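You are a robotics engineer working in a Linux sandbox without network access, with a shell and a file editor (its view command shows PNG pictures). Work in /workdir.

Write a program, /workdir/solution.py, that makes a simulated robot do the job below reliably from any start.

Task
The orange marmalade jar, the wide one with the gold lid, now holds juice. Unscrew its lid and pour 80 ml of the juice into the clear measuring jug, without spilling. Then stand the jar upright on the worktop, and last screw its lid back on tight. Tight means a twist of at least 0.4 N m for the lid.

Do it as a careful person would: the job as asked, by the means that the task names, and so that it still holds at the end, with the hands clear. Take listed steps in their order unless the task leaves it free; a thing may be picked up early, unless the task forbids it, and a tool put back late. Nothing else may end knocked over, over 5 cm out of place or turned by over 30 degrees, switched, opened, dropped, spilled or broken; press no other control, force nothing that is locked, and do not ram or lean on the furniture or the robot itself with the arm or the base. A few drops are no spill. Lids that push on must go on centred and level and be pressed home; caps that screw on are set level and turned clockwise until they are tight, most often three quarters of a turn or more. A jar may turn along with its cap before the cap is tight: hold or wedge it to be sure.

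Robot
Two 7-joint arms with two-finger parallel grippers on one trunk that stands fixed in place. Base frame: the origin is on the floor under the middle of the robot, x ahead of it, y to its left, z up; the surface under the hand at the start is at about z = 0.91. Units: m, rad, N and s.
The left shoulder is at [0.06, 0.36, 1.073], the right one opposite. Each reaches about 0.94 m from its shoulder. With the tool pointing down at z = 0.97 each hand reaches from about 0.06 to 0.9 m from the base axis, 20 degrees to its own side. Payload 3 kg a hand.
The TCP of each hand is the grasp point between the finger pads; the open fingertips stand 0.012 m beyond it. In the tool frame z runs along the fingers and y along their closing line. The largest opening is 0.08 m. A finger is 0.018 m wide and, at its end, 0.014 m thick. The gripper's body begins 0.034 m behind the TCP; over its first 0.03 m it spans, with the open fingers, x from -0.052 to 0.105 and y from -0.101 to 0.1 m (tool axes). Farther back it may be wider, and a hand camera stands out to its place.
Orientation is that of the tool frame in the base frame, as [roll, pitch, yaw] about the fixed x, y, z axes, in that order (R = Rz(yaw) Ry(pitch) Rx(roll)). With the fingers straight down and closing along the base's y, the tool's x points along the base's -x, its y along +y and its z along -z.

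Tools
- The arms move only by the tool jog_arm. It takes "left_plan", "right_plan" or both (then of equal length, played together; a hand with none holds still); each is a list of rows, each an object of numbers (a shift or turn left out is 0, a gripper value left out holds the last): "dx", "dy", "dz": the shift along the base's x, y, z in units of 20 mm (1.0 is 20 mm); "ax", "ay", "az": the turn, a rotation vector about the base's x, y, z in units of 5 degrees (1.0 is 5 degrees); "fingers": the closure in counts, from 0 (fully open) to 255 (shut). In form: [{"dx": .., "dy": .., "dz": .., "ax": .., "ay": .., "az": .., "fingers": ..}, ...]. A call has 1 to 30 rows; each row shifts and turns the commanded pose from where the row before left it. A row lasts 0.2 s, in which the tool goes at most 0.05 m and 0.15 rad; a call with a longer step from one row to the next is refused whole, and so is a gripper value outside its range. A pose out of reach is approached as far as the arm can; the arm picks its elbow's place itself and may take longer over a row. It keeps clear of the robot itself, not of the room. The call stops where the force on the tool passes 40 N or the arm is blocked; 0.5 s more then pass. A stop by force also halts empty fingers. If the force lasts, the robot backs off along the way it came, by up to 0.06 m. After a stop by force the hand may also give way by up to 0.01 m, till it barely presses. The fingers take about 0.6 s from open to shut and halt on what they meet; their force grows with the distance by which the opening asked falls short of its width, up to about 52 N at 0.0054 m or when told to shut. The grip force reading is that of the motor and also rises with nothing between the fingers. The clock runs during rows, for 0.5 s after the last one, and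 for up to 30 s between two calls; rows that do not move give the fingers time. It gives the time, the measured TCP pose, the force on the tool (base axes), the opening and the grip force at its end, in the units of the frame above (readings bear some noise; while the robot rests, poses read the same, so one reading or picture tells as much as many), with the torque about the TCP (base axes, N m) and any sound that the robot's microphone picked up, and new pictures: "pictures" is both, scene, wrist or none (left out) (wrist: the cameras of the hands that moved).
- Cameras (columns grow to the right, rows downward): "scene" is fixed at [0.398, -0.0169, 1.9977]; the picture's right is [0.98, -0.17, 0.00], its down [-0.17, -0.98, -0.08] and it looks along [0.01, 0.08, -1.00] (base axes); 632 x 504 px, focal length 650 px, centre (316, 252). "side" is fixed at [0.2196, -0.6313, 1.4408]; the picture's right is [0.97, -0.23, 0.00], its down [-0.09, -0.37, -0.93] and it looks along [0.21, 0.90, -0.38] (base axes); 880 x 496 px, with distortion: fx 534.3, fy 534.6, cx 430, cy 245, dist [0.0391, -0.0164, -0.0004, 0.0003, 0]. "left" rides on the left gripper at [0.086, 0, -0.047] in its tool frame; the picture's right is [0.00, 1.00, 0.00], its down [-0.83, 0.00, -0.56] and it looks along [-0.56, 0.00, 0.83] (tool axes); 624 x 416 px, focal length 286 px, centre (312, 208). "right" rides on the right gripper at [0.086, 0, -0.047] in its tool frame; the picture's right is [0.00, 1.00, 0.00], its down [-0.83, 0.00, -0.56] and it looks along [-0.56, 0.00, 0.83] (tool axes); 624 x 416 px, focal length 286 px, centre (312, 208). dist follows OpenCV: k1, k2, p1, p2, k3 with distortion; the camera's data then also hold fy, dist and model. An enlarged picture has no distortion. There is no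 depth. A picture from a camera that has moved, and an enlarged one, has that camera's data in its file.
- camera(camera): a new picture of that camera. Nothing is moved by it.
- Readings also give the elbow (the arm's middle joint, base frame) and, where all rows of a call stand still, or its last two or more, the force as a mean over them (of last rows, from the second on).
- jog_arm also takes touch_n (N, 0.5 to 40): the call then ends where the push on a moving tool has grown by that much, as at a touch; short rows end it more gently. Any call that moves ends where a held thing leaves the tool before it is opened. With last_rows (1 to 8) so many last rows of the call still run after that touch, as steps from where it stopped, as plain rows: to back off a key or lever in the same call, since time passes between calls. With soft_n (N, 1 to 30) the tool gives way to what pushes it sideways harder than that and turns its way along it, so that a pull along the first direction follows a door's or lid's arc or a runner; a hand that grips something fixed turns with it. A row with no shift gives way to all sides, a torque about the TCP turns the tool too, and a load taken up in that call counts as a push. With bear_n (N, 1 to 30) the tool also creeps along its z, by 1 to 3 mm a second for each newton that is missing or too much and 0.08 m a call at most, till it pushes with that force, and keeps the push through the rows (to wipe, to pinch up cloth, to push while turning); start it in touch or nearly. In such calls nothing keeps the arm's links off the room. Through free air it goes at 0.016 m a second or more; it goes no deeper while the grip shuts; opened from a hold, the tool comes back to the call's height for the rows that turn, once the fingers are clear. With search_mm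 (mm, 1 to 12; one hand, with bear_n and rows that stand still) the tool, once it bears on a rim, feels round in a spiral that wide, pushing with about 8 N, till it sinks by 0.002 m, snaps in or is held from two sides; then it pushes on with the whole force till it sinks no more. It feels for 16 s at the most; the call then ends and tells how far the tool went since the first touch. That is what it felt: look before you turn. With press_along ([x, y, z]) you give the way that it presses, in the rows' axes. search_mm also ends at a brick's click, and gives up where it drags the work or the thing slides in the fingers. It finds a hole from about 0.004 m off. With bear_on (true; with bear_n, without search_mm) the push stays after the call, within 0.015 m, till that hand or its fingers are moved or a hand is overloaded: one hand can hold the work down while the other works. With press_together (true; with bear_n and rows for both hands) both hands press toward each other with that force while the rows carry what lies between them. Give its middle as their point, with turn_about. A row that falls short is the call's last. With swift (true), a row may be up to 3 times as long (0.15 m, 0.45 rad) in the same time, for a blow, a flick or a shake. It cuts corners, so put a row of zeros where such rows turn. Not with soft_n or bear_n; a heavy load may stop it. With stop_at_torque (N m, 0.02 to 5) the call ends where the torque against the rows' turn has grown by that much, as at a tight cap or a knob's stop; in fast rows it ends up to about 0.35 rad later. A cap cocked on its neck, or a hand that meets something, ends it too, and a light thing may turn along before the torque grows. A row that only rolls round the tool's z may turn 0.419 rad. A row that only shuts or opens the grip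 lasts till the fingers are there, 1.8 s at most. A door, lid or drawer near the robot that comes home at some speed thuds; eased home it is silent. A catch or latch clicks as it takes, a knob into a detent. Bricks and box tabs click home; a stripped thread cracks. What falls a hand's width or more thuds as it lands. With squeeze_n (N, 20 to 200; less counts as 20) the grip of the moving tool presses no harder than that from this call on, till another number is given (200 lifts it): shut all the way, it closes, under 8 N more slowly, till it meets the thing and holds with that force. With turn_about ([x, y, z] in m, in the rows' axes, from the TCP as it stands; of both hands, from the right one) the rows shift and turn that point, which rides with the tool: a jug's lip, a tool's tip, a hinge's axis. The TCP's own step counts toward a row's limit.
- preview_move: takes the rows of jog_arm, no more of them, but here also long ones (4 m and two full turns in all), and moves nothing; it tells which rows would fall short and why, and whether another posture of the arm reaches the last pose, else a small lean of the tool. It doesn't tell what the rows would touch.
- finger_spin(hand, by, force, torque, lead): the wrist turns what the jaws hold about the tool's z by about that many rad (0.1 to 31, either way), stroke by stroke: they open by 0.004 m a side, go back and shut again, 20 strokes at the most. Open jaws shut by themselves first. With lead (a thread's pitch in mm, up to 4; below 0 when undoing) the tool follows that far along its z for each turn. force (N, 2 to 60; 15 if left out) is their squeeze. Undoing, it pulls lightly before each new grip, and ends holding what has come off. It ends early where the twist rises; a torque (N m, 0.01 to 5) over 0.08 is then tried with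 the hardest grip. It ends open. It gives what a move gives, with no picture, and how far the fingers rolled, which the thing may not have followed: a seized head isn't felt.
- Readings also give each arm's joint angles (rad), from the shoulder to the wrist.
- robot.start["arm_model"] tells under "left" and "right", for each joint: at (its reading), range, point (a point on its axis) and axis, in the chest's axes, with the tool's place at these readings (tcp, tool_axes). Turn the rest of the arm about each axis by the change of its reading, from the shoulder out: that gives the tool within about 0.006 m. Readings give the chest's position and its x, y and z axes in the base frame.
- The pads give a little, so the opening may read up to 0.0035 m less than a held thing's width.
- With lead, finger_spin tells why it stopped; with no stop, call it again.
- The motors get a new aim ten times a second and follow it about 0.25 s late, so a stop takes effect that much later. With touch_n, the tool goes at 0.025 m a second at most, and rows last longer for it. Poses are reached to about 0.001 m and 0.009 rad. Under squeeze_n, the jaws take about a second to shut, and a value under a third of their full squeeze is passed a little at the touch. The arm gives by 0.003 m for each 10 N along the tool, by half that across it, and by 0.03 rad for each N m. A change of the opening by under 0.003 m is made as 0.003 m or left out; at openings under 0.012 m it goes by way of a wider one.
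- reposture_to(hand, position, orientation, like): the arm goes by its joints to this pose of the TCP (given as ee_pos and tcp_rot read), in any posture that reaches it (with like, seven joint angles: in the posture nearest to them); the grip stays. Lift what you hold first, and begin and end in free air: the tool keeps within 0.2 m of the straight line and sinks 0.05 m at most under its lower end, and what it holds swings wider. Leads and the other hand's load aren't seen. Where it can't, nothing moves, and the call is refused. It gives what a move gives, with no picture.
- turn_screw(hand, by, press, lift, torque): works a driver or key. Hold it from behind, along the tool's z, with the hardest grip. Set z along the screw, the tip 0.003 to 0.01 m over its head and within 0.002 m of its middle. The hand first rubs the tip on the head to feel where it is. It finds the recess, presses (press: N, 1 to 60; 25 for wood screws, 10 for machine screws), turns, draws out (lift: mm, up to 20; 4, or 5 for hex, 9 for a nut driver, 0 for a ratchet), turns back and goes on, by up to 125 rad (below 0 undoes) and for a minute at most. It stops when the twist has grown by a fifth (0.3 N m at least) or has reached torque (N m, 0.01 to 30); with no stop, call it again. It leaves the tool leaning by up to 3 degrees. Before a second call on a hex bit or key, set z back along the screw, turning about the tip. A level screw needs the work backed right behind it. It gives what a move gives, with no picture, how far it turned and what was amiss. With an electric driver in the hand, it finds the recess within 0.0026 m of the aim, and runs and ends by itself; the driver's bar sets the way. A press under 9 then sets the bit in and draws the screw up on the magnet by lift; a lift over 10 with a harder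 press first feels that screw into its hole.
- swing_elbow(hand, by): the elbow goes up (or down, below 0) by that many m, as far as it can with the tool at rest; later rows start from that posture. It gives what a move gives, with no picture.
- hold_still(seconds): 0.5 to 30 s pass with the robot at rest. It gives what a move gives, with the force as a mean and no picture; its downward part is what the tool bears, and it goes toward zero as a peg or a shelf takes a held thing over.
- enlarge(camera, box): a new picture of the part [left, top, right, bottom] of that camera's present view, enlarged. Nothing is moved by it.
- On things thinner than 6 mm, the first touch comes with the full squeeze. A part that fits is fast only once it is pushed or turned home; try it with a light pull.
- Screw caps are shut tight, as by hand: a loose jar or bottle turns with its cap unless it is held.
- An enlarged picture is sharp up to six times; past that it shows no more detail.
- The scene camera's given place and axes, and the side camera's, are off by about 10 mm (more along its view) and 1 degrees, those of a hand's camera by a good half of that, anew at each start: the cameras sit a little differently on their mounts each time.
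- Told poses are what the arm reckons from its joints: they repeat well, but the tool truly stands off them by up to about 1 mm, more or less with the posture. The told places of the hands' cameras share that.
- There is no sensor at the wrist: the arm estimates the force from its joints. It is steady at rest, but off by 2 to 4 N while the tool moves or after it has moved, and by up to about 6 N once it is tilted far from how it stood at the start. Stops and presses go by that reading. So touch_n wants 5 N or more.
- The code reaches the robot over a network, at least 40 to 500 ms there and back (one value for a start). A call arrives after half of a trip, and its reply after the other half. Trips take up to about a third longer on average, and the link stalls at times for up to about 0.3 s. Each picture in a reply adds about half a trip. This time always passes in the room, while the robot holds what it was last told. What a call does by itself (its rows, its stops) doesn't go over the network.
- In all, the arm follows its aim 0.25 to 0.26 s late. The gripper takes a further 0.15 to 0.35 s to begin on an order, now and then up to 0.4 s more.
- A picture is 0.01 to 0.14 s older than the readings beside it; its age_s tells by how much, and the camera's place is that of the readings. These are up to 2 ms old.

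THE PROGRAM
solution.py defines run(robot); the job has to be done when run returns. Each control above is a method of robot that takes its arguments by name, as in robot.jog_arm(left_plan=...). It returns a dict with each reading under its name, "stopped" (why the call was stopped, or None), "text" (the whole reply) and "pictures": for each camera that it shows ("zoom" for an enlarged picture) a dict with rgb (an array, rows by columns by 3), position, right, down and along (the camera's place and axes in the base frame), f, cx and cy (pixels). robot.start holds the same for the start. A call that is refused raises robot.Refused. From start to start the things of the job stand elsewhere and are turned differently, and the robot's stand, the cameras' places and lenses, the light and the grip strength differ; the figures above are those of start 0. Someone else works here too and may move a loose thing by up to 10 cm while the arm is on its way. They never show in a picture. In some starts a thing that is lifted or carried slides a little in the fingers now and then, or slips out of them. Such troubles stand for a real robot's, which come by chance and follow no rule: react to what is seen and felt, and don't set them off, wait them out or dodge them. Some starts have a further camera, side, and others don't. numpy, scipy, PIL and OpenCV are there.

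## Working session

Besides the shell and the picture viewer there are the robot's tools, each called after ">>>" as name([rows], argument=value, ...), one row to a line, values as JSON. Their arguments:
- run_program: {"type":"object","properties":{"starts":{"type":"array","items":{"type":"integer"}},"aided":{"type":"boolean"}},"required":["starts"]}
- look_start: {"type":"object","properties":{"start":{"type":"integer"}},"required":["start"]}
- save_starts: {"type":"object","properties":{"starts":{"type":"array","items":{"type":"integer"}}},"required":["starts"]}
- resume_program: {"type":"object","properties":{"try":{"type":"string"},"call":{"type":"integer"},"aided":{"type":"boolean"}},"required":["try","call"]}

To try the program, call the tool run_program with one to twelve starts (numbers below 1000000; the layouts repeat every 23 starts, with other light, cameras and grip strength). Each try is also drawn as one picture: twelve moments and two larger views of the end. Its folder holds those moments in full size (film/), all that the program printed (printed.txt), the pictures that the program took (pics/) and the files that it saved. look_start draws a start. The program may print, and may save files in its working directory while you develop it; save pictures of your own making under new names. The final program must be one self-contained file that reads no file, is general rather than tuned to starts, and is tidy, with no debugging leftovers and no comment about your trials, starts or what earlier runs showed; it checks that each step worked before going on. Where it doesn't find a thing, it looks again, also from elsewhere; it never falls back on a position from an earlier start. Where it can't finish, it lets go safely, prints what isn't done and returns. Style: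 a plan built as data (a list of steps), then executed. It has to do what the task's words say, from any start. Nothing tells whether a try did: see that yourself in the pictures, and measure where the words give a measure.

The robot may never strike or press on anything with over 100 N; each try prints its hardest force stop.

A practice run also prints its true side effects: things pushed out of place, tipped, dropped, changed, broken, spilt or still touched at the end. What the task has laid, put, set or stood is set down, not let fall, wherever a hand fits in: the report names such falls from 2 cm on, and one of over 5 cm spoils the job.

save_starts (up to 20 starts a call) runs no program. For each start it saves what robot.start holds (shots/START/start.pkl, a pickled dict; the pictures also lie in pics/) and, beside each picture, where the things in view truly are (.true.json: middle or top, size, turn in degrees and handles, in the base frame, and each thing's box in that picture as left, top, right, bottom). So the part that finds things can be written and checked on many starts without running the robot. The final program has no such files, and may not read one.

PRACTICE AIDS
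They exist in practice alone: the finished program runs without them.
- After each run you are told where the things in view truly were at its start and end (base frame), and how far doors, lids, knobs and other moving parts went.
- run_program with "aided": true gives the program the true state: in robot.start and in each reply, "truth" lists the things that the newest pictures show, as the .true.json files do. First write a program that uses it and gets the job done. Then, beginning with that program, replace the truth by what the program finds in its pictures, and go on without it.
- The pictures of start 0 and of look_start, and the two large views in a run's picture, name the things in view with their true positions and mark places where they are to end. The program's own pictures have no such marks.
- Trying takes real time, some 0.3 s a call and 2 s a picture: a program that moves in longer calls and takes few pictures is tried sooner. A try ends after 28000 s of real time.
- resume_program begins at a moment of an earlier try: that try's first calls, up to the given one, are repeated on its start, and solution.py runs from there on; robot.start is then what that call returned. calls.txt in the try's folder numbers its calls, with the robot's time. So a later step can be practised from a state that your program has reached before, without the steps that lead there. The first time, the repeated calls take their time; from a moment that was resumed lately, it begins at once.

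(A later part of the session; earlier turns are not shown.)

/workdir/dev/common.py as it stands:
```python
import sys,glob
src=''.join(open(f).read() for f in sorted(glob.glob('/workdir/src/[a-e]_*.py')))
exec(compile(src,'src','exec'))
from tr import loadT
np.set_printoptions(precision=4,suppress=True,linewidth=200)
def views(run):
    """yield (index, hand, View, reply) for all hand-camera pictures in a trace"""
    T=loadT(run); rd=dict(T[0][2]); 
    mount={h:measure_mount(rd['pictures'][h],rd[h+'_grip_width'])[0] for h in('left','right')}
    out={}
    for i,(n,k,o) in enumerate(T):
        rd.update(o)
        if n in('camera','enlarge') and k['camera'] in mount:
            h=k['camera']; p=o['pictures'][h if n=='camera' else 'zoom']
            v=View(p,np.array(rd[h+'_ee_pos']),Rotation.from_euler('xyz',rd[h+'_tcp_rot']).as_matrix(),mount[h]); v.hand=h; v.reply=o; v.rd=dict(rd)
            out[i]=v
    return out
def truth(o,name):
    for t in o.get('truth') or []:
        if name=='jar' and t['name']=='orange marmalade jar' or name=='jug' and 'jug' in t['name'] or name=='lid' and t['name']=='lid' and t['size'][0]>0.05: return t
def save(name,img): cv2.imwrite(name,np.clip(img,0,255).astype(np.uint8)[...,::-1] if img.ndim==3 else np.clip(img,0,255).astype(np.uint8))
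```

>>> run_program(starts=[248,249,250,251,252,253,254,255,256,257,258,259])

```text
start 248: the program ran to its end; ended at 397 s after 194 calls; force stops 0; side effects: none; picture: runs/055_start248/film.png
truly, at the start (base frame, m): orange marmalade jar middle [0.329, -0.02, 0.961], turned -61.0 degrees; measuring jug middle [0.352, 0.158, 0.982], turned -23.0 degrees; main worktop top [0.74, 0.136, 0.91], turned 90.0 degrees; blender plug middle [0.63, 0.197, 0.978], turned 0.0 degrees; lid middle [0.329, -0.02, 1.009], turned -61.0 degrees; lid middle [0.615, -0.249, 1.004], turned 110.0 degrees
truly, at the end (base frame, m): orange marmalade jar middle [0.362, -0.091, 0.961], turned -55.0 degrees; measuring jug middle [0.352, 0.158, 0.982], turned -23.0 degrees; main worktop top [0.74, 0.136, 0.91], turned 90.0 degrees; lid middle [0.362, -0.091, 1.009], turned -54.0 degrees; blender plug middle [0.63, 0.197, 0.978], turned 0.0 degrees; blender rotor middle [0.693, -0.096, 0.942], turned to 0.0 degrees (shut 0.0, open 360.0); lid middle [0.615, -0.249, 1.004], turned 110.0 degrees; spice jar middle [0.615, -0.249, 0.96], turned 110.0 degrees
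truly, parts that move: blender rotor turns from 0 (shut) to 360 (open) degrees: 0 at the start, 0 to 0 on the way, 0 at the end; front right burner knob turns from 0 (shut) to 245 (open) degrees: 230 at the start, 230 to 230 on the way, 230 at the end
[194] Done: 78 ml poured, and the jar is shut.

start 249: the program ran to its end; ended at 383 s after 201 calls; force stops 0; side effects: none; picture: runs/055_start249/film.png
truly, at the start (base frame, m): orange marmalade jar middle [0.278, -0.133, 0.961], turned 68.0 degrees; measuring jug middle [0.393, 0.102, 0.982], turned -137.0 degrees; main worktop top [0.69, -0.014, 0.91], turned 90.0 degrees; blender plug middle [0.58, 0.047, 0.978], turned 0.0 degrees; lid middle [0.278, -0.133, 1.009], turned 68.0 degrees
truly, at the end (base frame, m): orange marmalade jar middle [0.297, -0.122, 0.961], turned 72.0 degrees; measuring jug middle [0.393, 0.102, 0.982], turned -137.0 degrees; main worktop top [0.69, -0.014, 0.91], turned 90.0 degrees; lid middle [0.297, -0.122, 1.01], turned 160.0 degrees; blender plug middle [0.58, 0.047, 0.978], turned 0.0 degrees
truly, parts that move: dial turns from 0 (shut) to 355 (open) degrees: 0 at the start, 0 to 0 on the way, 0 at the end; blender rotor turns from 0 (shut) to 360 (open) degrees: 0 at the start, 0 to 0 on the way, 0 at the end
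[201] Done: 77 ml poured, and the jar is shut.

start 250: the program ran to its end; ended at 451 s after 217 calls; force stops 0; side effects: none; picture: runs/055_start250/film.png
truly, at the start (base frame, m): orange marmalade jar middle [0.28, 0.031, 0.961], turned -65.0 degrees; measuring jug middle [0.403, 0.379, 0.982], turned 15.0 degrees; main worktop top [0.69, 0.186, 0.91], turned 90.0 degrees; lid middle [0.28, 0.031, 1.009], turned -65.0 degrees; dial middle [0.57, 0.63, 0.958], turned to 0.0 degrees (shut 0.0, open 355.0); blender plug middle [0.58, 0.247, 0.978], turned 0.0 degrees; lid middle [0.565, -0.243, 1.004], turned 110.0 degrees; kitchen timer middle [0.57, 0.63, 0.927], turned 30.0 degrees
truly, at the end (base frame, m): orange marmalade jar middle [0.33, -0.001, 0.961], turned -71.0 degrees; measuring jug middle [0.403, 0.379, 0.982], turned 15.0 degrees; main worktop top [0.69, 0.186, 0.91], turned 90.0 degrees; blender plug middle [0.58, 0.247, 0.978], turned 0.0 degrees; lid middle [0.33, -0.001, 1.009], turned 17.0 degrees; blender rotor middle [0.643, -0.046, 0.942], turned to 0.0 degrees (shut 0.0, open 360.0)
truly, parts that move: dial turns from 0 (shut) to 355 (open) degrees: 0 at the start, 0 to 0 on the way, 0 at the end; blender rotor turns from 0 (shut) to 360 (open) degrees: 0 at the start, 0 to 0 on the way, 0 at the end; front right burner knob turns from 0 (shut) to 245 (open) degrees: 230 at the start, 230 to 230 on the way, 230 at the end; back right burner knob turns from 0 (shut) to 245 (open) degrees: 0 at the start, 0 to 0 on the way, 0 at the end
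[58] Could not unscrew the lid: the right hand did not get to [0.33  0.    1.043] (stopped in row 2 (right hand): the force on the tool changed by as much as was asked; t
[217] Done: 79 ml poured, and the jar is shut.

start 251: the program ran to its end; ended at 401 s after 204 calls; force stops 0; side effects: none; picture: runs/055_start251/film.png
truly, at the start (base frame, m): orange marmalade jar middle [0.282, -0.005, 0.961], turned 108.0 degrees; measuring jug middle [0.52, -0.053, 0.982], turned 97.0 degrees; main worktop top [0.69, 0.136, 0.91], turned 90.0 degrees; blender plug middle [0.58, 0.197, 0.978], turned 0.0 degrees; lid middle [0.633, -0.33, 1.004], turned 110.0 degrees; blender cord middle [0.802, 0.245, 0.915]; dial middle [0.57, 0.58, 0.958], turned to 0.0 degrees (shut 0.0, open 355.0); lid middle [0.282, -0.005, 1.009], turned 108.0 degrees
truly, at the end (base frame, m): orange marmalade jar middle [0.301, 0.001, 0.961], turned 103.0 degrees; measuring jug middle [0.52, -0.053, 0.982], turned 97.0 degrees; main worktop top [0.69, 0.136, 0.91], turned 90.0 degrees; lid middle [0.633, -0.33, 1.004], turned 110.0 degrees; spice jar middle [0.633, -0.33, 0.96], turned 110.0 degrees; blender rotor middle [0.643, -0.096, 0.942], turned to 0.0 degrees (shut 0.0, open 360.0); lid middle [0.301, 0.001, 1.009], turned -157.0 degrees; salt shaker middle [0.718, -0.4, 0.954], turned 90.0 degrees
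truly, parts that move: dial turns from 0 (shut) to 355 (open) degrees: 0 at the start, 0 to 0 on the way, 0 at the end; blender rotor turns from 0 (shut) to 360 (open) degrees: 0 at the start, 0 to 0 on the way, 0 at the end; front right burner knob turns from 0 (shut) to 245 (open) degrees: 230 at the start, 230 to 230 on the way, 230 at the end
[204] Done: 78 ml poured, and the jar is shut.

start 252: the program ran to its end; ended at 401 s after 201 calls; force stops 0; side effects: none; picture: runs/055_start252/film.png
truly, at the start (base frame, m): orange marmalade jar middle [0.445, -0.192, 0.961], turned -127.0 degrees; measuring jug middle [0.368, 0.044, 0.982], turned 160.0 degrees; main worktop top [0.69, 0.136, 0.91], turned 90.0 degrees; lid middle [0.518, -0.33, 1.004], turned 110.0 degrees; spice jar middle [0.518, -0.33, 0.96], turned 110.0 degrees; salt shaker middle [0.603, -0.4, 0.954], turned 90.0 degrees; lid middle [0.445, -0.192, 1.009], turned -127.0 degrees; front right burner knob middle [0.567, -0.565, 0.926], turned to 230.0 degrees (shut 0.0, open 245.0); blender plug middle [0.58, 0.197, 0.978], turned 0.0 degrees
truly, at the end (base frame, m): orange marmalade jar middle [0.36, -0.206, 0.961], turned -130.0 degrees; measuring jug middle [0.368, 0.044, 0.982], turned 160.0 degrees; main worktop top [0.69, 0.136, 0.91], turned 90.0 degrees; lid middle [0.36, -0.206, 1.009], turned -37.0 degrees; blender plug middle [0.58, 0.197, 0.978], turned 0.0 degrees
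truly, parts that move: front right burner knob turns from 0 (shut) to 245 (open) degrees: 230 at the start, 230 to 230 on the way, 230 at the end; blender rotor turns from 0 (shut) to 360 (open) degrees: 0 at the start, 0 to 0 on the way, 0 at the end; back right burner knob turns from 0 (shut) to 245 (open) degrees: 0 at the start, 0 to 0 on the way, 0 at the end; oven knob turns from 0 (shut) to 245 (open) degrees: 0 at the start, 0 to 0 on the way, 0 at the end
[201] Done: 80 ml poured, and the jar is shut.

start 253: the program ran to its end; ended at 392 s after 181 calls; force stops 0; side effects: none; picture: runs/055_start253/film.png
truly, at the start (base frame, m): orange marmalade jar middle [0.412, -0.117, 0.961], turned -28.0 degrees; measuring jug middle [0.439, 0.301, 0.982], turned 135.0 degrees; main worktop top [0.74, 0.236, 0.91], turned 90.0 degrees; lid middle [0.412, -0.117, 1.009], turned -28.0 degrees; lid middle [0.615, -0.098, 1.004], turned 110.0 degrees; spice jar middle [0.615, -0.098, 0.96], turned 110.0 degrees
truly, at the end (base frame, m): orange marmalade jar middle [0.41, -0.118, 0.961], turned -26.0 degrees; measuring jug middle [0.439, 0.301, 0.982], turned 135.0 degrees; main worktop top [0.74, 0.236, 0.91], turned 90.0 degrees; lid middle [0.41, -0.118, 1.01], turned 66.0 degrees; blender plug middle [0.63, 0.297, 0.978], turned 0.0 degrees; lid middle [0.615, -0.098, 1.004], turned 110.0 degrees
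truly, parts that move: front right burner knob turns from 0 (shut) to 245 (open) degrees: 230 at the start, 230 to 230 on the way, 230 at the end; blender rotor turns from 0 (shut) to 360 (open) degrees: 0 at the start, 0 to 0 on the way, 0 at the end; back right burner knob turns from 0 (shut) to 245 (open) degrees: 0 at the start, 0 to 0 on the way, 0 at the end
[181] Done: 82 ml poured, and the jar is shut.

start 254: the program ran to its end; ended at 401 s after 200 calls; force stops 0; side effects: none; picture: runs/055_start254/film.png
truly, at the start (base frame, m): orange marmalade jar middle [0.511, 0.06, 0.961], turned -52.0 degrees; measuring jug middle [0.346, 0.383, 0.982], turned -62.0 degrees; main worktop top [0.69, 0.236, 0.91], turned 90.0 degrees; lid middle [0.565, -0.089, 1.004], turned 110.0 degrees; lid middle [0.511, 0.06, 1.009], turned -52.0 degrees; spice jar middle [0.565, -0.089, 0.96], turned 110.0 degrees; blender plug middle [0.58, 0.297, 0.978], turned 0.0 degrees; salt shaker middle [0.65, -0.159, 0.954], turned 90.0 degrees; blender rotor middle [0.643, 0.004, 0.942], turned to 0.0 degrees (shut 0.0, open 360.0); dial middle [0.57, 0.68, 0.958], turned to 0.0 degrees (shut 0.0, open 355.0)
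truly, at the end (base frame, m): orange marmalade jar middle [0.451, 0.059, 0.961], turned -53.0 degrees; measuring jug middle [0.346, 0.383, 0.982], turned -62.0 degrees; main worktop top [0.69, 0.236, 0.91], turned 90.0 degrees; lid middle [0.451, 0.059, 1.009], turned -51.0 degrees; blender plug middle [0.58, 0.297, 0.978], turned 0.0 degrees
truly, parts that move: blender rotor turns from 0 (shut) to 360 (open) degrees: 0 at the start, 0 to 0 on the way, 0 at the end; dial turns from 0 (shut) to 355 (open) degrees: 0 at the start, 0 to 0 on the way, 0 at the end; blender button slides from 0 (shut) to 3 (open) mm: -0 at the start, -0 to -0 on the way, -0 at the end; front right burner knob turns from 0 (shut) to 245 (open) degrees: 230 at the start, 230 to 230 on the way, 230 at the end; back right burner knob turns from 0 (shut) to 245 (open) degrees: 0 at the start, 0 to 0 on the way, 0 at the end
[200] Done: 83 ml poured, and the jar is shut.

start 255: the program ran to its end; ended at 484 s after 202 calls; force stops 0; side effects: none; picture: runs/055_start255/film.png
truly, at the start (base frame, m): orange marmalade jar middle [0.29, 0.24, 0.961], turned 48.0 degrees; measuring jug middle [0.427, 0.424, 0.982], turned 83.0 degrees; main worktop top [0.69, 0.186, 0.91], turned 90.0 degrees; lid middle [0.565, -0.161, 1.004], turned 110.0 degrees; spice jar middle [0.565, -0.161, 0.96], turned 110.0 degrees; blender rotor middle [0.643, -0.046, 0.942], turned to 0.0 degrees (shut 0.0, open 360.0); blender plug middle [0.58, 0.247, 0.978], turned 0.0 degrees; lid middle [0.29, 0.24, 1.009], turned 48.0 degrees; dial middle [0.57, 0.63, 0.958], turned to 0.0 degrees (shut 0.0, open 355.0); kitchen timer middle [0.57, 0.63, 0.927], turned 30.0 degrees
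truly, at the end (base frame, m): orange marmalade jar middle [0.303, 0.028, 0.961], turned 48.0 degrees; measuring jug middle [0.427, 0.424, 0.982], turned 83.0 degrees; main worktop top [0.69, 0.186, 0.91], turned 90.0 degrees; lid middle [0.303, 0.028, 1.009], turned 153.0 degrees; blender plug middle [0.58, 0.247, 0.978], turned 0.0 degrees
truly, parts that move: blender rotor turns from 0 (shut) to 360 (open) degrees: 0 at the start, 0 to 0 on the way, 0 at the end; dial turns from 0 (shut) to 355 (open) degrees: 0 at the start, 0 to 0 on the way, 0 at the end; front right burner knob turns from 0 (shut) to 245 (open) degrees: 230 at the start, 230 to 230 on the way, 230 at the end
[202] Done: 80 ml poured, and the jar is shut.

start 256: the program ran to its end; ended at 396 s after 197 calls; force stops 0; side effects: none; picture: runs/055_start256/film.png
truly, at the start (base frame, m): orange marmalade jar middle [0.469, -0.037, 0.961], turned 37.0 degrees; measuring jug middle [0.354, 0.324, 0.982], turned -29.0 degrees; main worktop top [0.69, 0.186, 0.91], turned 90.0 degrees; lid middle [0.469, -0.037, 1.009], turned 36.0 degrees; lid middle [0.565, -0.189, 1.004], turned 110.0 degrees; spice jar middle [0.565, -0.189, 0.96], turned 110.0 degrees; blender rotor middle [0.643, -0.046, 0.942], turned to 0.0 degrees (shut 0.0, open 360.0); blender plug middle [0.58, 0.247, 0.978], turned 0.0 degrees; salt shaker middle [0.65, -0.259, 0.954], turned 90.0 degrees
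truly, at the end (base frame, m): orange marmalade jar middle [0.469, -0.037, 0.961], turned 41.0 degrees; measuring jug middle [0.354, 0.324, 0.982], turned -29.0 degrees; main worktop top [0.69, 0.186, 0.91], turned 90.0 degrees; lid middle [0.469, -0.037, 1.009], turned 127.0 degrees; blender plug middle [0.58, 0.247, 0.978], turned 0.0 degrees
truly, parts that move: blender rotor turns from 0 (shut) to 360 (open) degrees: 0 at the start, 0 to 0 on the way, 0 at the end; front right burner knob turns from 0 (shut) to 245 (open) degrees: 230 at the start, 230 to 230 on the way, 230 at the end; dial turns from 0 (shut) to 355 (open) degrees: 0 at the start, 0 to 0 on the way, 0 at the end
[197] Done: 81 ml poured, and the jar is shut.

start 257: the program ran to its end; ended at 404 s after 200 calls; force stops 0; side effects: none; picture: runs/055_start257/film.png
truly, at the start (base frame, m): orange marmalade jar middle [0.564, -0.121, 0.961], turned 23.0 degrees; measuring jug middle [0.43, 0.148, 0.982], turned -40.0 degrees; main worktop top [0.69, 0.236, 0.91], turned 90.0 degrees; lid middle [0.564, -0.121, 1.009], turned 23.0 degrees; lid middle [0.677, -0.23, 1.004], turned 110.0 degrees; blender plug middle [0.58, 0.297, 0.978], turned 0.0 degrees; spice jar middle [0.677, -0.23, 0.96], turned 110.0 degrees
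truly, at the end (base frame, m): orange marmalade jar middle [0.451, -0.211, 0.961], turned 20.0 degrees; measuring jug middle [0.43, 0.148, 0.982], turned -40.0 degrees; main worktop top [0.69, 0.236, 0.91], turned 90.0 degrees; blender plug middle [0.58, 0.297, 0.978], turned 0.0 degrees; lid middle [0.451, -0.211, 1.009], turned 94.0 degrees
truly, parts that move: blender rotor turns from 0 (shut) to 360 (open) degrees: 0 at the start, 0 to 0 on the way, 0 at the end; front right burner knob turns from 0 (shut) to 245 (open) degrees: 230 at the start, 230 to 230 on the way, 230 at the end; blender button slides from 0 (shut) to 3 (open) mm: -0 at the start, -0 to -0 on the way, -0 at the end; back right burner knob turns from 0 (shut) to 245 (open) degrees: 0 at the start, 0 to 0 on the way, 0 at the end
[200] Done: 79 ml poured, and the jar is shut.

start 258: the program ran to its end; ended at 552 s after 279 calls; force stops 0; side effects: none; picture: runs/055_start258/film.png
truly, at the start (base frame, m): orange marmalade jar middle [0.477, -0.148, 0.961], turned -93.0 degrees; measuring jug middle [0.437, 0.065, 0.982], turned -39.0 degrees; main worktop top [0.69, 0.186, 0.91], turned 90.0 degrees; blender plug middle [0.58, 0.247, 0.978], turned 0.0 degrees; lid middle [0.565, -0.203, 1.004], turned 110.0 degrees; lid middle [0.477, -0.148, 1.009], turned -93.0 degrees; salt shaker middle [0.65, -0.273, 0.954], turned 90.0 degrees; spice jar middle [0.565, -0.203, 0.96], turned 110.0 degrees; blender rotor middle [0.643, -0.046, 0.942], turned to 0.0 degrees (shut 0.0, open 360.0); front right burner knob middle [0.567, -0.515, 0.926], turned to 230.0 degrees (shut 0.0, open 245.0)
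truly, at the end (base frame, m): orange marmalade jar middle [0.389, -0.185, 0.961], turned -81.0 degrees; measuring jug middle [0.437, 0.065, 0.982], turned -39.0 degrees; main worktop top [0.69, 0.186, 0.91], turned 90.0 degrees; lid middle [0.389, -0.185, 1.009], turned -2.0 degrees; blender plug middle [0.58, 0.247, 0.978], turned 0.0 degrees; lid middle [0.565, -0.203, 1.004], turned 110.0 degrees
truly, parts that move: blender rotor turns from 0 (shut) to 360 (open) degrees: 0 at the start, 0 to 0 on the way, 0 at the end; front right burner knob turns from 0 (shut) to 245 (open) degrees: 230 at the start, 230 to 230 on the way, 230 at the end; back right burner knob turns from 0 (shut) to 245 (open) degrees: 0 at the start, 0 to 0 on the way, 0 at the end
[279] Done: 79 ml poured, and the jar is shut.

start 259: the program ran to its end; ended at 409 s after 202 calls; force stops 0; side effects: none; picture: runs/055_start259/film.png
truly, at the start (base frame, m): orange marmalade jar middle [0.419, 0.163, 0.961], turned 139.0 degrees; measuring jug middle [0.343, 0.385, 0.982], turned -77.0 degrees; main worktop top [0.69, 0.236, 0.91], turned 90.0 degrees; lid middle [0.419, 0.163, 1.009], turned 139.0 degrees; lid middle [0.565, -0.105, 1.004], turned 110.0 degrees; spice jar middle [0.565, -0.105, 0.96], turned 110.0 degrees
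truly, at the end (base frame, m): orange marmalade jar middle [0.421, 0.061, 0.961], turned 138.0 degrees; measuring jug middle [0.343, 0.385, 0.982], turned -77.0 degrees; main worktop top [0.69, 0.236, 0.91], turned 90.0 degrees; lid middle [0.421, 0.061, 1.009], turned -133.0 degrees; blender plug middle [0.58, 0.297, 0.978], turned 0.0 degrees
truly, parts that move: blender rotor turns from 0 (shut) to 360 (open) degrees: 0 at the start, 0 to 0 on the way, 0 at the end; dial turns from 0 (shut) to 355 (open) degrees: 0 at the start, 0 to 0 on the way, 0 at the end; front right burner knob turns from 0 (shut) to 245 (open) degrees: 230 at the start, 230 to 230 on the way, 230 at the end; back right burner knob turns from 0 (shut) to 245 (open) degrees: 0 at the start, 0 to 0 on the way, 0 at the end
[202] Done: 80 ml poured, and the jar is shut.
```

```bash
cd /workdir/dev; python3 t31.py 055 | awk '{printf "%s g%s t%.1f; ",$1,$3,$5*1.337}'; echo; for s in 248 249 250 251 252 253 254 255 256 257 258 259; do echo "$s: $(grep -a POURED ../runs/055_start$s/log.txt | awk '{printf "%s ", $3}')  | $(grep -a turned ../runs/055_start$s/log.txt | tail -1)"; done; grep -a -E "==|Could|gauge|seat|POURED|aimed|still|jug" ../runs/055_start258/log.txt | cut -c1-170
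```

```text
055_start248 g77.5 t74.7; 055_start249 g76.7 t77.4; 055_start250 g78.6 t77.1; 055_start251 g77.8 t77.5; 055_start252 g79.9 t78.2; 055_start253 g82.1 t81.0; 055_start254 g82.7 t79.8; 055_start255 g80.0 t79.3; 055_start256 g81.3 t83.3; 055_start257 g79.3 t78.9; 055_start258 g78.9 t71.5; 055_start259 g80.0 t79.8; 
248: 0 55.59 77.55   | [175] turned [ 0.3616 -0.0912  1.016 ] 86.94 0.81 0.83 -0.68 True
249: 0 48.06 76.67   | [182] turned [ 0.2982 -0.1219  1.0186] 85.31 0.815 0.76 -0.38 True
250: 0 46.31 78.57   | [198] turned [ 0.3305 -0.0005  1.0184] 85.55 0.955 0.82 -0.15 True
251: 0 51.29 77.77   | [185] turned [0.3003 0.0014 1.0155] 80.32 0.66 0.59 -0.7 True
252: 0 48.28 79.85   | [182] turned [ 0.3616 -0.2057  1.017 ] 83.31 0.63 0.77 -0.65 True
253: 0 45.87 82.15   | [163] turned [ 0.4108 -0.1175  1.0163] 4.406 0.81 0.6 -0.67 True
254: 0 54.19 82.74   | [181] turned [0.4522 0.0606 1.0164] 83.56 1.2 1.25 -1.19 True
255: 0 53.66 80   | [183] turned [0.3041 0.0292 1.0171] 86.69 0.6 0.71 -0.64 True
256: 0 47.46 75.07 81.32   | [178] turned [ 0.4696 -0.037   1.0164] 83.8 1.04 0.89 -0.55 True
257: 0 51.86 79.29   | [180] turned [ 0.4514 -0.2071  1.0185] 83.2 0.85 0.77 -0.06 True
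258: 0 -0.6458 0.3526 74.69 74.66 73.56 74.02 74.49 74.47 74.53 74.56 78.93   | [260] turned [ 0.3922 -0.1795  1.0192] 88.34 0.96 1.08 -0.73 True
259: 0 48.37 79.98   | [183] turned [0.4221 0.064  1.017 ] 86.28 0.73 0.65 -0.71 True
[0] == measure the cameras' mounts 0
[2] == find the jar and the jug 0
[10] == make room round the jar 10.6
[25] == hold the jar 35.7
[37] == unscrew the lid 67.7
[81] == pour 80 ml into the jug 159.8
[87] seat [ 5.782   0.0931 45.8873  9.6419]
[92] seat [  4.964   -0.144   46.1651 -30.648 ]
[92] gauge 174.9 0.05215 0.9333 49.59
[94] jug [0.428 0.076] 0.6003 0.6003
[97] seat [  5.2696  -0.1273  45.8854 -38.1192]
[97] gauge 175.7 0.04717 1 67.56
[97] POURED 0 full 175.7 extra 3
[99] still [ 0.0449 -0.002   0.1839]
[103] seat [  5.7613   0.4249  46.8557 -23.3489]
[103] gauge 176.4 0.04648 1 63.53
[103] POURED -0.6458 full 175.7 extra 3
[105] still [0.1002 0.0086 0.1178]
[109] seat [  7.2366  -0.1101  45.9308 -47.0768]
[109] gauge 175.4 0.04778 1 61.82
[109] POURED 0.3526 full 175.7 extra 3
[111] still [0.1938 0.0165 0.1278]
[111] jug [0.43  0.072] 0.5684 0.5684
[114] aimed 73.73 73.78
[118] seat [  9.5798   0.0282  45.227  -53.9995]
[118] gauge 101 0.0642 0.9111 29.82
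[118] POURED 74.69 full 175.7 extra 3
[120] still [0.1914 0.1092 0.1639]
[120] jug [0.428 0.076] 0.6155 0.6155
[123] aimed 74.1 74.13
[127] seat [  9.6098   0.0163  45.2082 -53.1888]
[127] gauge 101.1 0.06402 0.9111 29.91
[127] POURED 74.66 full 175.7 extra -0.9765
[129] still [0.1803 0.1035 0.163 ]
[129] jug [0.428 0.076] 0.5972 0.5972
[132] aimed 74.9 74.63
[136] seat [  10.6385    0.0127   40.6511 -105.8522]
[136] gauge 102.2 0.06566 1 42.71
[136] POURED 73.56 full 175.7 extra -0.1788
[138] still [0.1815 0.0966 0.1602]
[138] jug [0.426 0.076] 0.5734 0.5734
[141] aimed 74.69 74.94
[145] seat [  10.6324    0.016    40.6567 -105.97  ]
[145] gauge 101.7 0.06408 1 45.4
[145] POURED 74.02 full 175.7 extra -0.1788
[147] still [0.1946 0.1045 0.1536]
[147] jug [0.428 0.076] 0.5823 0.5823
[150] aimed 75.76 76.14
[154] seat [ 14.011   -0.0615  40.1208 -70.7054]
[154] gauge 101.2 0.06288 0.9333 33.55
[154] POURED 74.49 full 175.7 extra 0.6833
[156] still [0.1865 0.1094 0.1583]
[156] jug [0.43  0.076] 0.6005 0.6005
[159] aimed 75.6 75.52
[163] seat [  14.0562    0.0097   40.3741 -113.809 ]
[163] gauge 101.3 0.06529 0.9778 37.41
[163] POURED 74.47 full 175.7 extra 0.6833
[165] still [0.1959 0.1139 0.1497]
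[165] jug [0.428 0.078] 0.5783 0.5783
[168] aimed 75.6 75.97
[172] seat [  14.0451    0.0319   40.3994 -113.5597]
[172] gauge 101.2 0.06428 1 38.99
[172] POURED 74.53 full 175.7 extra 0.6833
[174] still [0.1957 0.1172 0.1446]
[174] jug [0.426 0.076] 0.5845 0.5845
[177] aimed 76.73 76.68
[181] seat [  14.0461    0.0167   40.4047 -113.7042]
[181] gauge 101.2 0.06429 1 38.99
[181] POURED 74.56 full 175.7 extra 1.653
[183] still [0.193  0.1111 0.1517]
[183] jug [0.426 0.076] 0.5832 0.5832
[186] aimed 77.4 77.81
[190] seat [  14.027     0.0431   40.437  -113.9056]
[190] gauge 96.8 0.06524 1 37.66
[190] POURED 78.93 full 175.7 extra 2.328
[190] == stand the jar upright 388.5
[205] seat [11.151   0.0226 45.4539  4.233 ]
[205] == screw the lid on tight 413.1
[262] == take the hands away 510.7
```

```bash
cd /workdir; grep -a -n -E "==|Could|pull" runs/055_start250/log.txt | cut -c1-330 | head -30; sed -n 50,66p runs/055_start250/calls.txt | cut -c1-220
```

```text
1:[0] == measure the cameras' mounts 0
2:[2] == find the jar and the jug 0
4:[10] == make room round the jar 10.8
6:[25] == hold the jar 39
7:[36] == unscrew the lid 68.3
8:[45] pull 0.0023 [  0.9   0.2 -11. ] 0.0588
9:[51] pull 0.0027 [ -1.2  -0.4 -12.8] 0.0591
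10:[57] pull 0.0076 [2.  0.  2.5] 0.0566
11:[58] Could not unscrew the lid: the right hand did not get to [0.33  0.    1.043] (stopped in row 2 (right hand): the force on the tool changed by as much as was asked; the commanded pose now lies on the row's line, as far along as the tool got).
12:[62] == unscrew the lid 122.6
13:[71] pull 0.0021 [  0.4   0.9 -11.2] 0.0587
14:[77] pull 0.0022 [  0.7  -2.8 -10.3] 0.0589
15:[83] pull 0.0059 [-1.  -1.5 -0.9] 0.0566
17:[93] == pour 80 ml into the jug 190.5
39:[128] == stand the jar upright 272.7
45:[144] == screw the lid on tight 304.1
74:[200] == take the hands away 405.5
50 91.9 s jog_arm
51 93.4 s jog_arm
52 94.4 s jog_arm
53 95.7 s jog_arm
54 100.5 s jog_arm
55 102.3 s jog_arm
56 106.7 s jog_arm
57 109.0 s jog_arm
58 110.3 s jog_arm
59 111.5 s jog_arm
60 112.9 s jog_arm
61 115.8 s jog_arm
62 122.6 s jog_arm
63 122.8 s camera
64 127.8 s jog_arm
65 128.0 s camera
66 129.9 s jog_arm
```

```bash
cd /workdir; python3 dev/build_final.py; python3 -m py_compile solution.py; diff solution.py dev/final_v4.py; md5sum solution.py; python3 - <<'E'
import glob,cv2,numpy as np
ims=[]
for s in range(248,260):
    im=cv2.imread(f'/tmp/aud_055_start{s}.png')
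    im=cv2.resize(im,(420,280)); cv2.putText(im,str(s),(5,22),0,0.8,(0,0,255),2); ims.append(im)
cv2.imwrite('/tmp/m055.png',np.vstack([np.hstack(ims[i:i+4]) for i in (0,4,8)]))
E
```

```text
unused ['_', '__init__', 'run']
long [] 1312
377c377
<     return juice_below(drop, math.acos(min(axes[2, 2], 1.0))) if share > 0.4 and in_sight > 15 else None
---
>     return juice_below(drop, math.acos(min(axes[2, 2], 1.0))) if share > 0.55 and in_sight > 15 else None
1150c1150
<             if missing < 3.5:
---
>             if missing < 2.5:
23616779188e01f3b8ca92317c63e451  solution.py
```

View /tmp/m055.png

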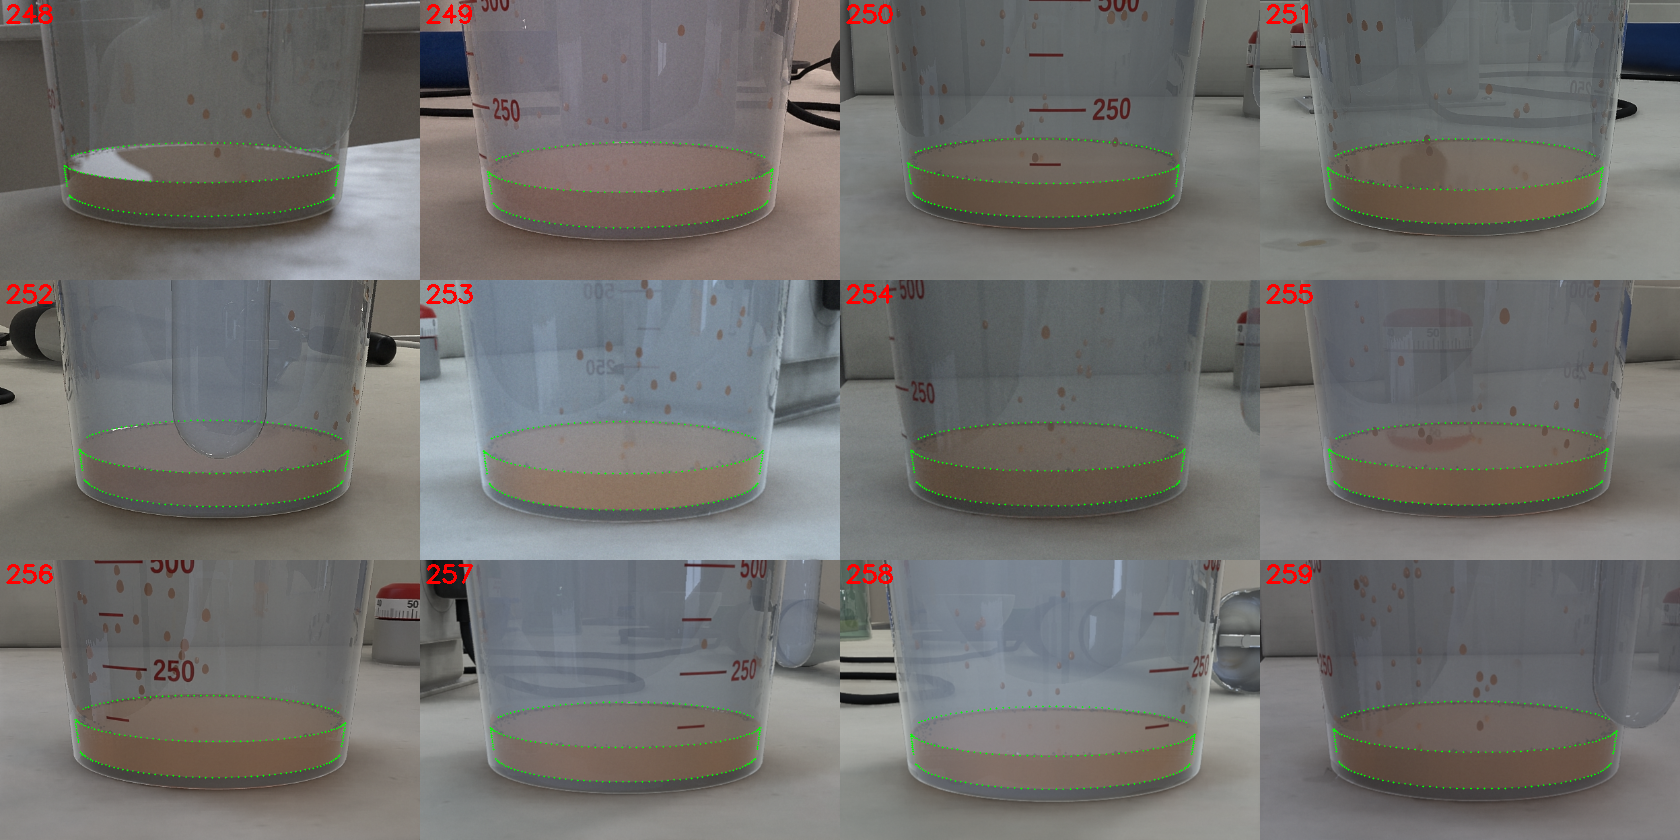

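```bash
cd /workdir/dev; for r in 042 043 046 047 055; do python3 t31.py $r | awk -v r=$r '{t=$5*1.337; if ($3>70 && $3<92 && t>60) {n++; d=t-$3; s+=d; q+=d*d; m+=t; printf "%.0f/%.0f ", $3, t}} END {printf "\n%s n=%d bias %.2f sd %.2f mean %.1f\n", r, n, s/n, sqrt(q/n-(s/n)^2), m/n}'; done
```

```text
82/80 82/82 85/84 85/84 80/78 78/78 82/79 80/78 78/78 79/79 83/83 
042 n=11 bias -0.78 sd 1.17 mean 80.3
80/80 79/79 80/78 79/77 84/83 78/75 84/83 82/77 79/78 80/77 79/78 80/78 
043 n=12 bias -1.68 sd 1.35 mean 78.7
78/79 81/81 85/81 80/75 82/82 81/82 80/80 80/77 84/82 79/83 
046 n=10 bias -0.75 sd 2.34 mean 80.2
78/76 79/78 78/78 78/78 78/75 84/84 78/77 78/78 82/80 79/79 
047 n=10 bias -0.83 sd 1.01 mean 78.4
78/75 77/77 79/77 78/78 80/78 82/81 83/80 80/79 81/83 79/79 79/72 80/80 
055 n=12 bias -1.34 sd 2.24 mean 78.2
```

```bash
cd /workdir; sed -i 's/if missing < 3.5:/if missing < 3:/' src/e_job.py; python3 dev/build_final.py; python3 -m py_compile solution.py; diff solution.py dev/final_v4.py; cp solution.py dev/final_v5.py; md5sum solution.py; grep -n -i -E "debug|DBG|open\(.*['\"]|pickle|truth" solution.py | head
```

```text
unused ['_', '__init__', 'run']
long [] 1312
377c377
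<     return juice_below(drop, math.acos(min(axes[2, 2], 1.0))) if share > 0.4 and in_sight > 15 else None
---
>     return juice_below(drop, math.acos(min(axes[2, 2], 1.0))) if share > 0.55 and in_sight > 15 else None
1150c1150
<             if missing < 3:
---
>             if missing < 2.5:
beecaa13aa00c0b3c8321ed8daf163f2  solution.py
```

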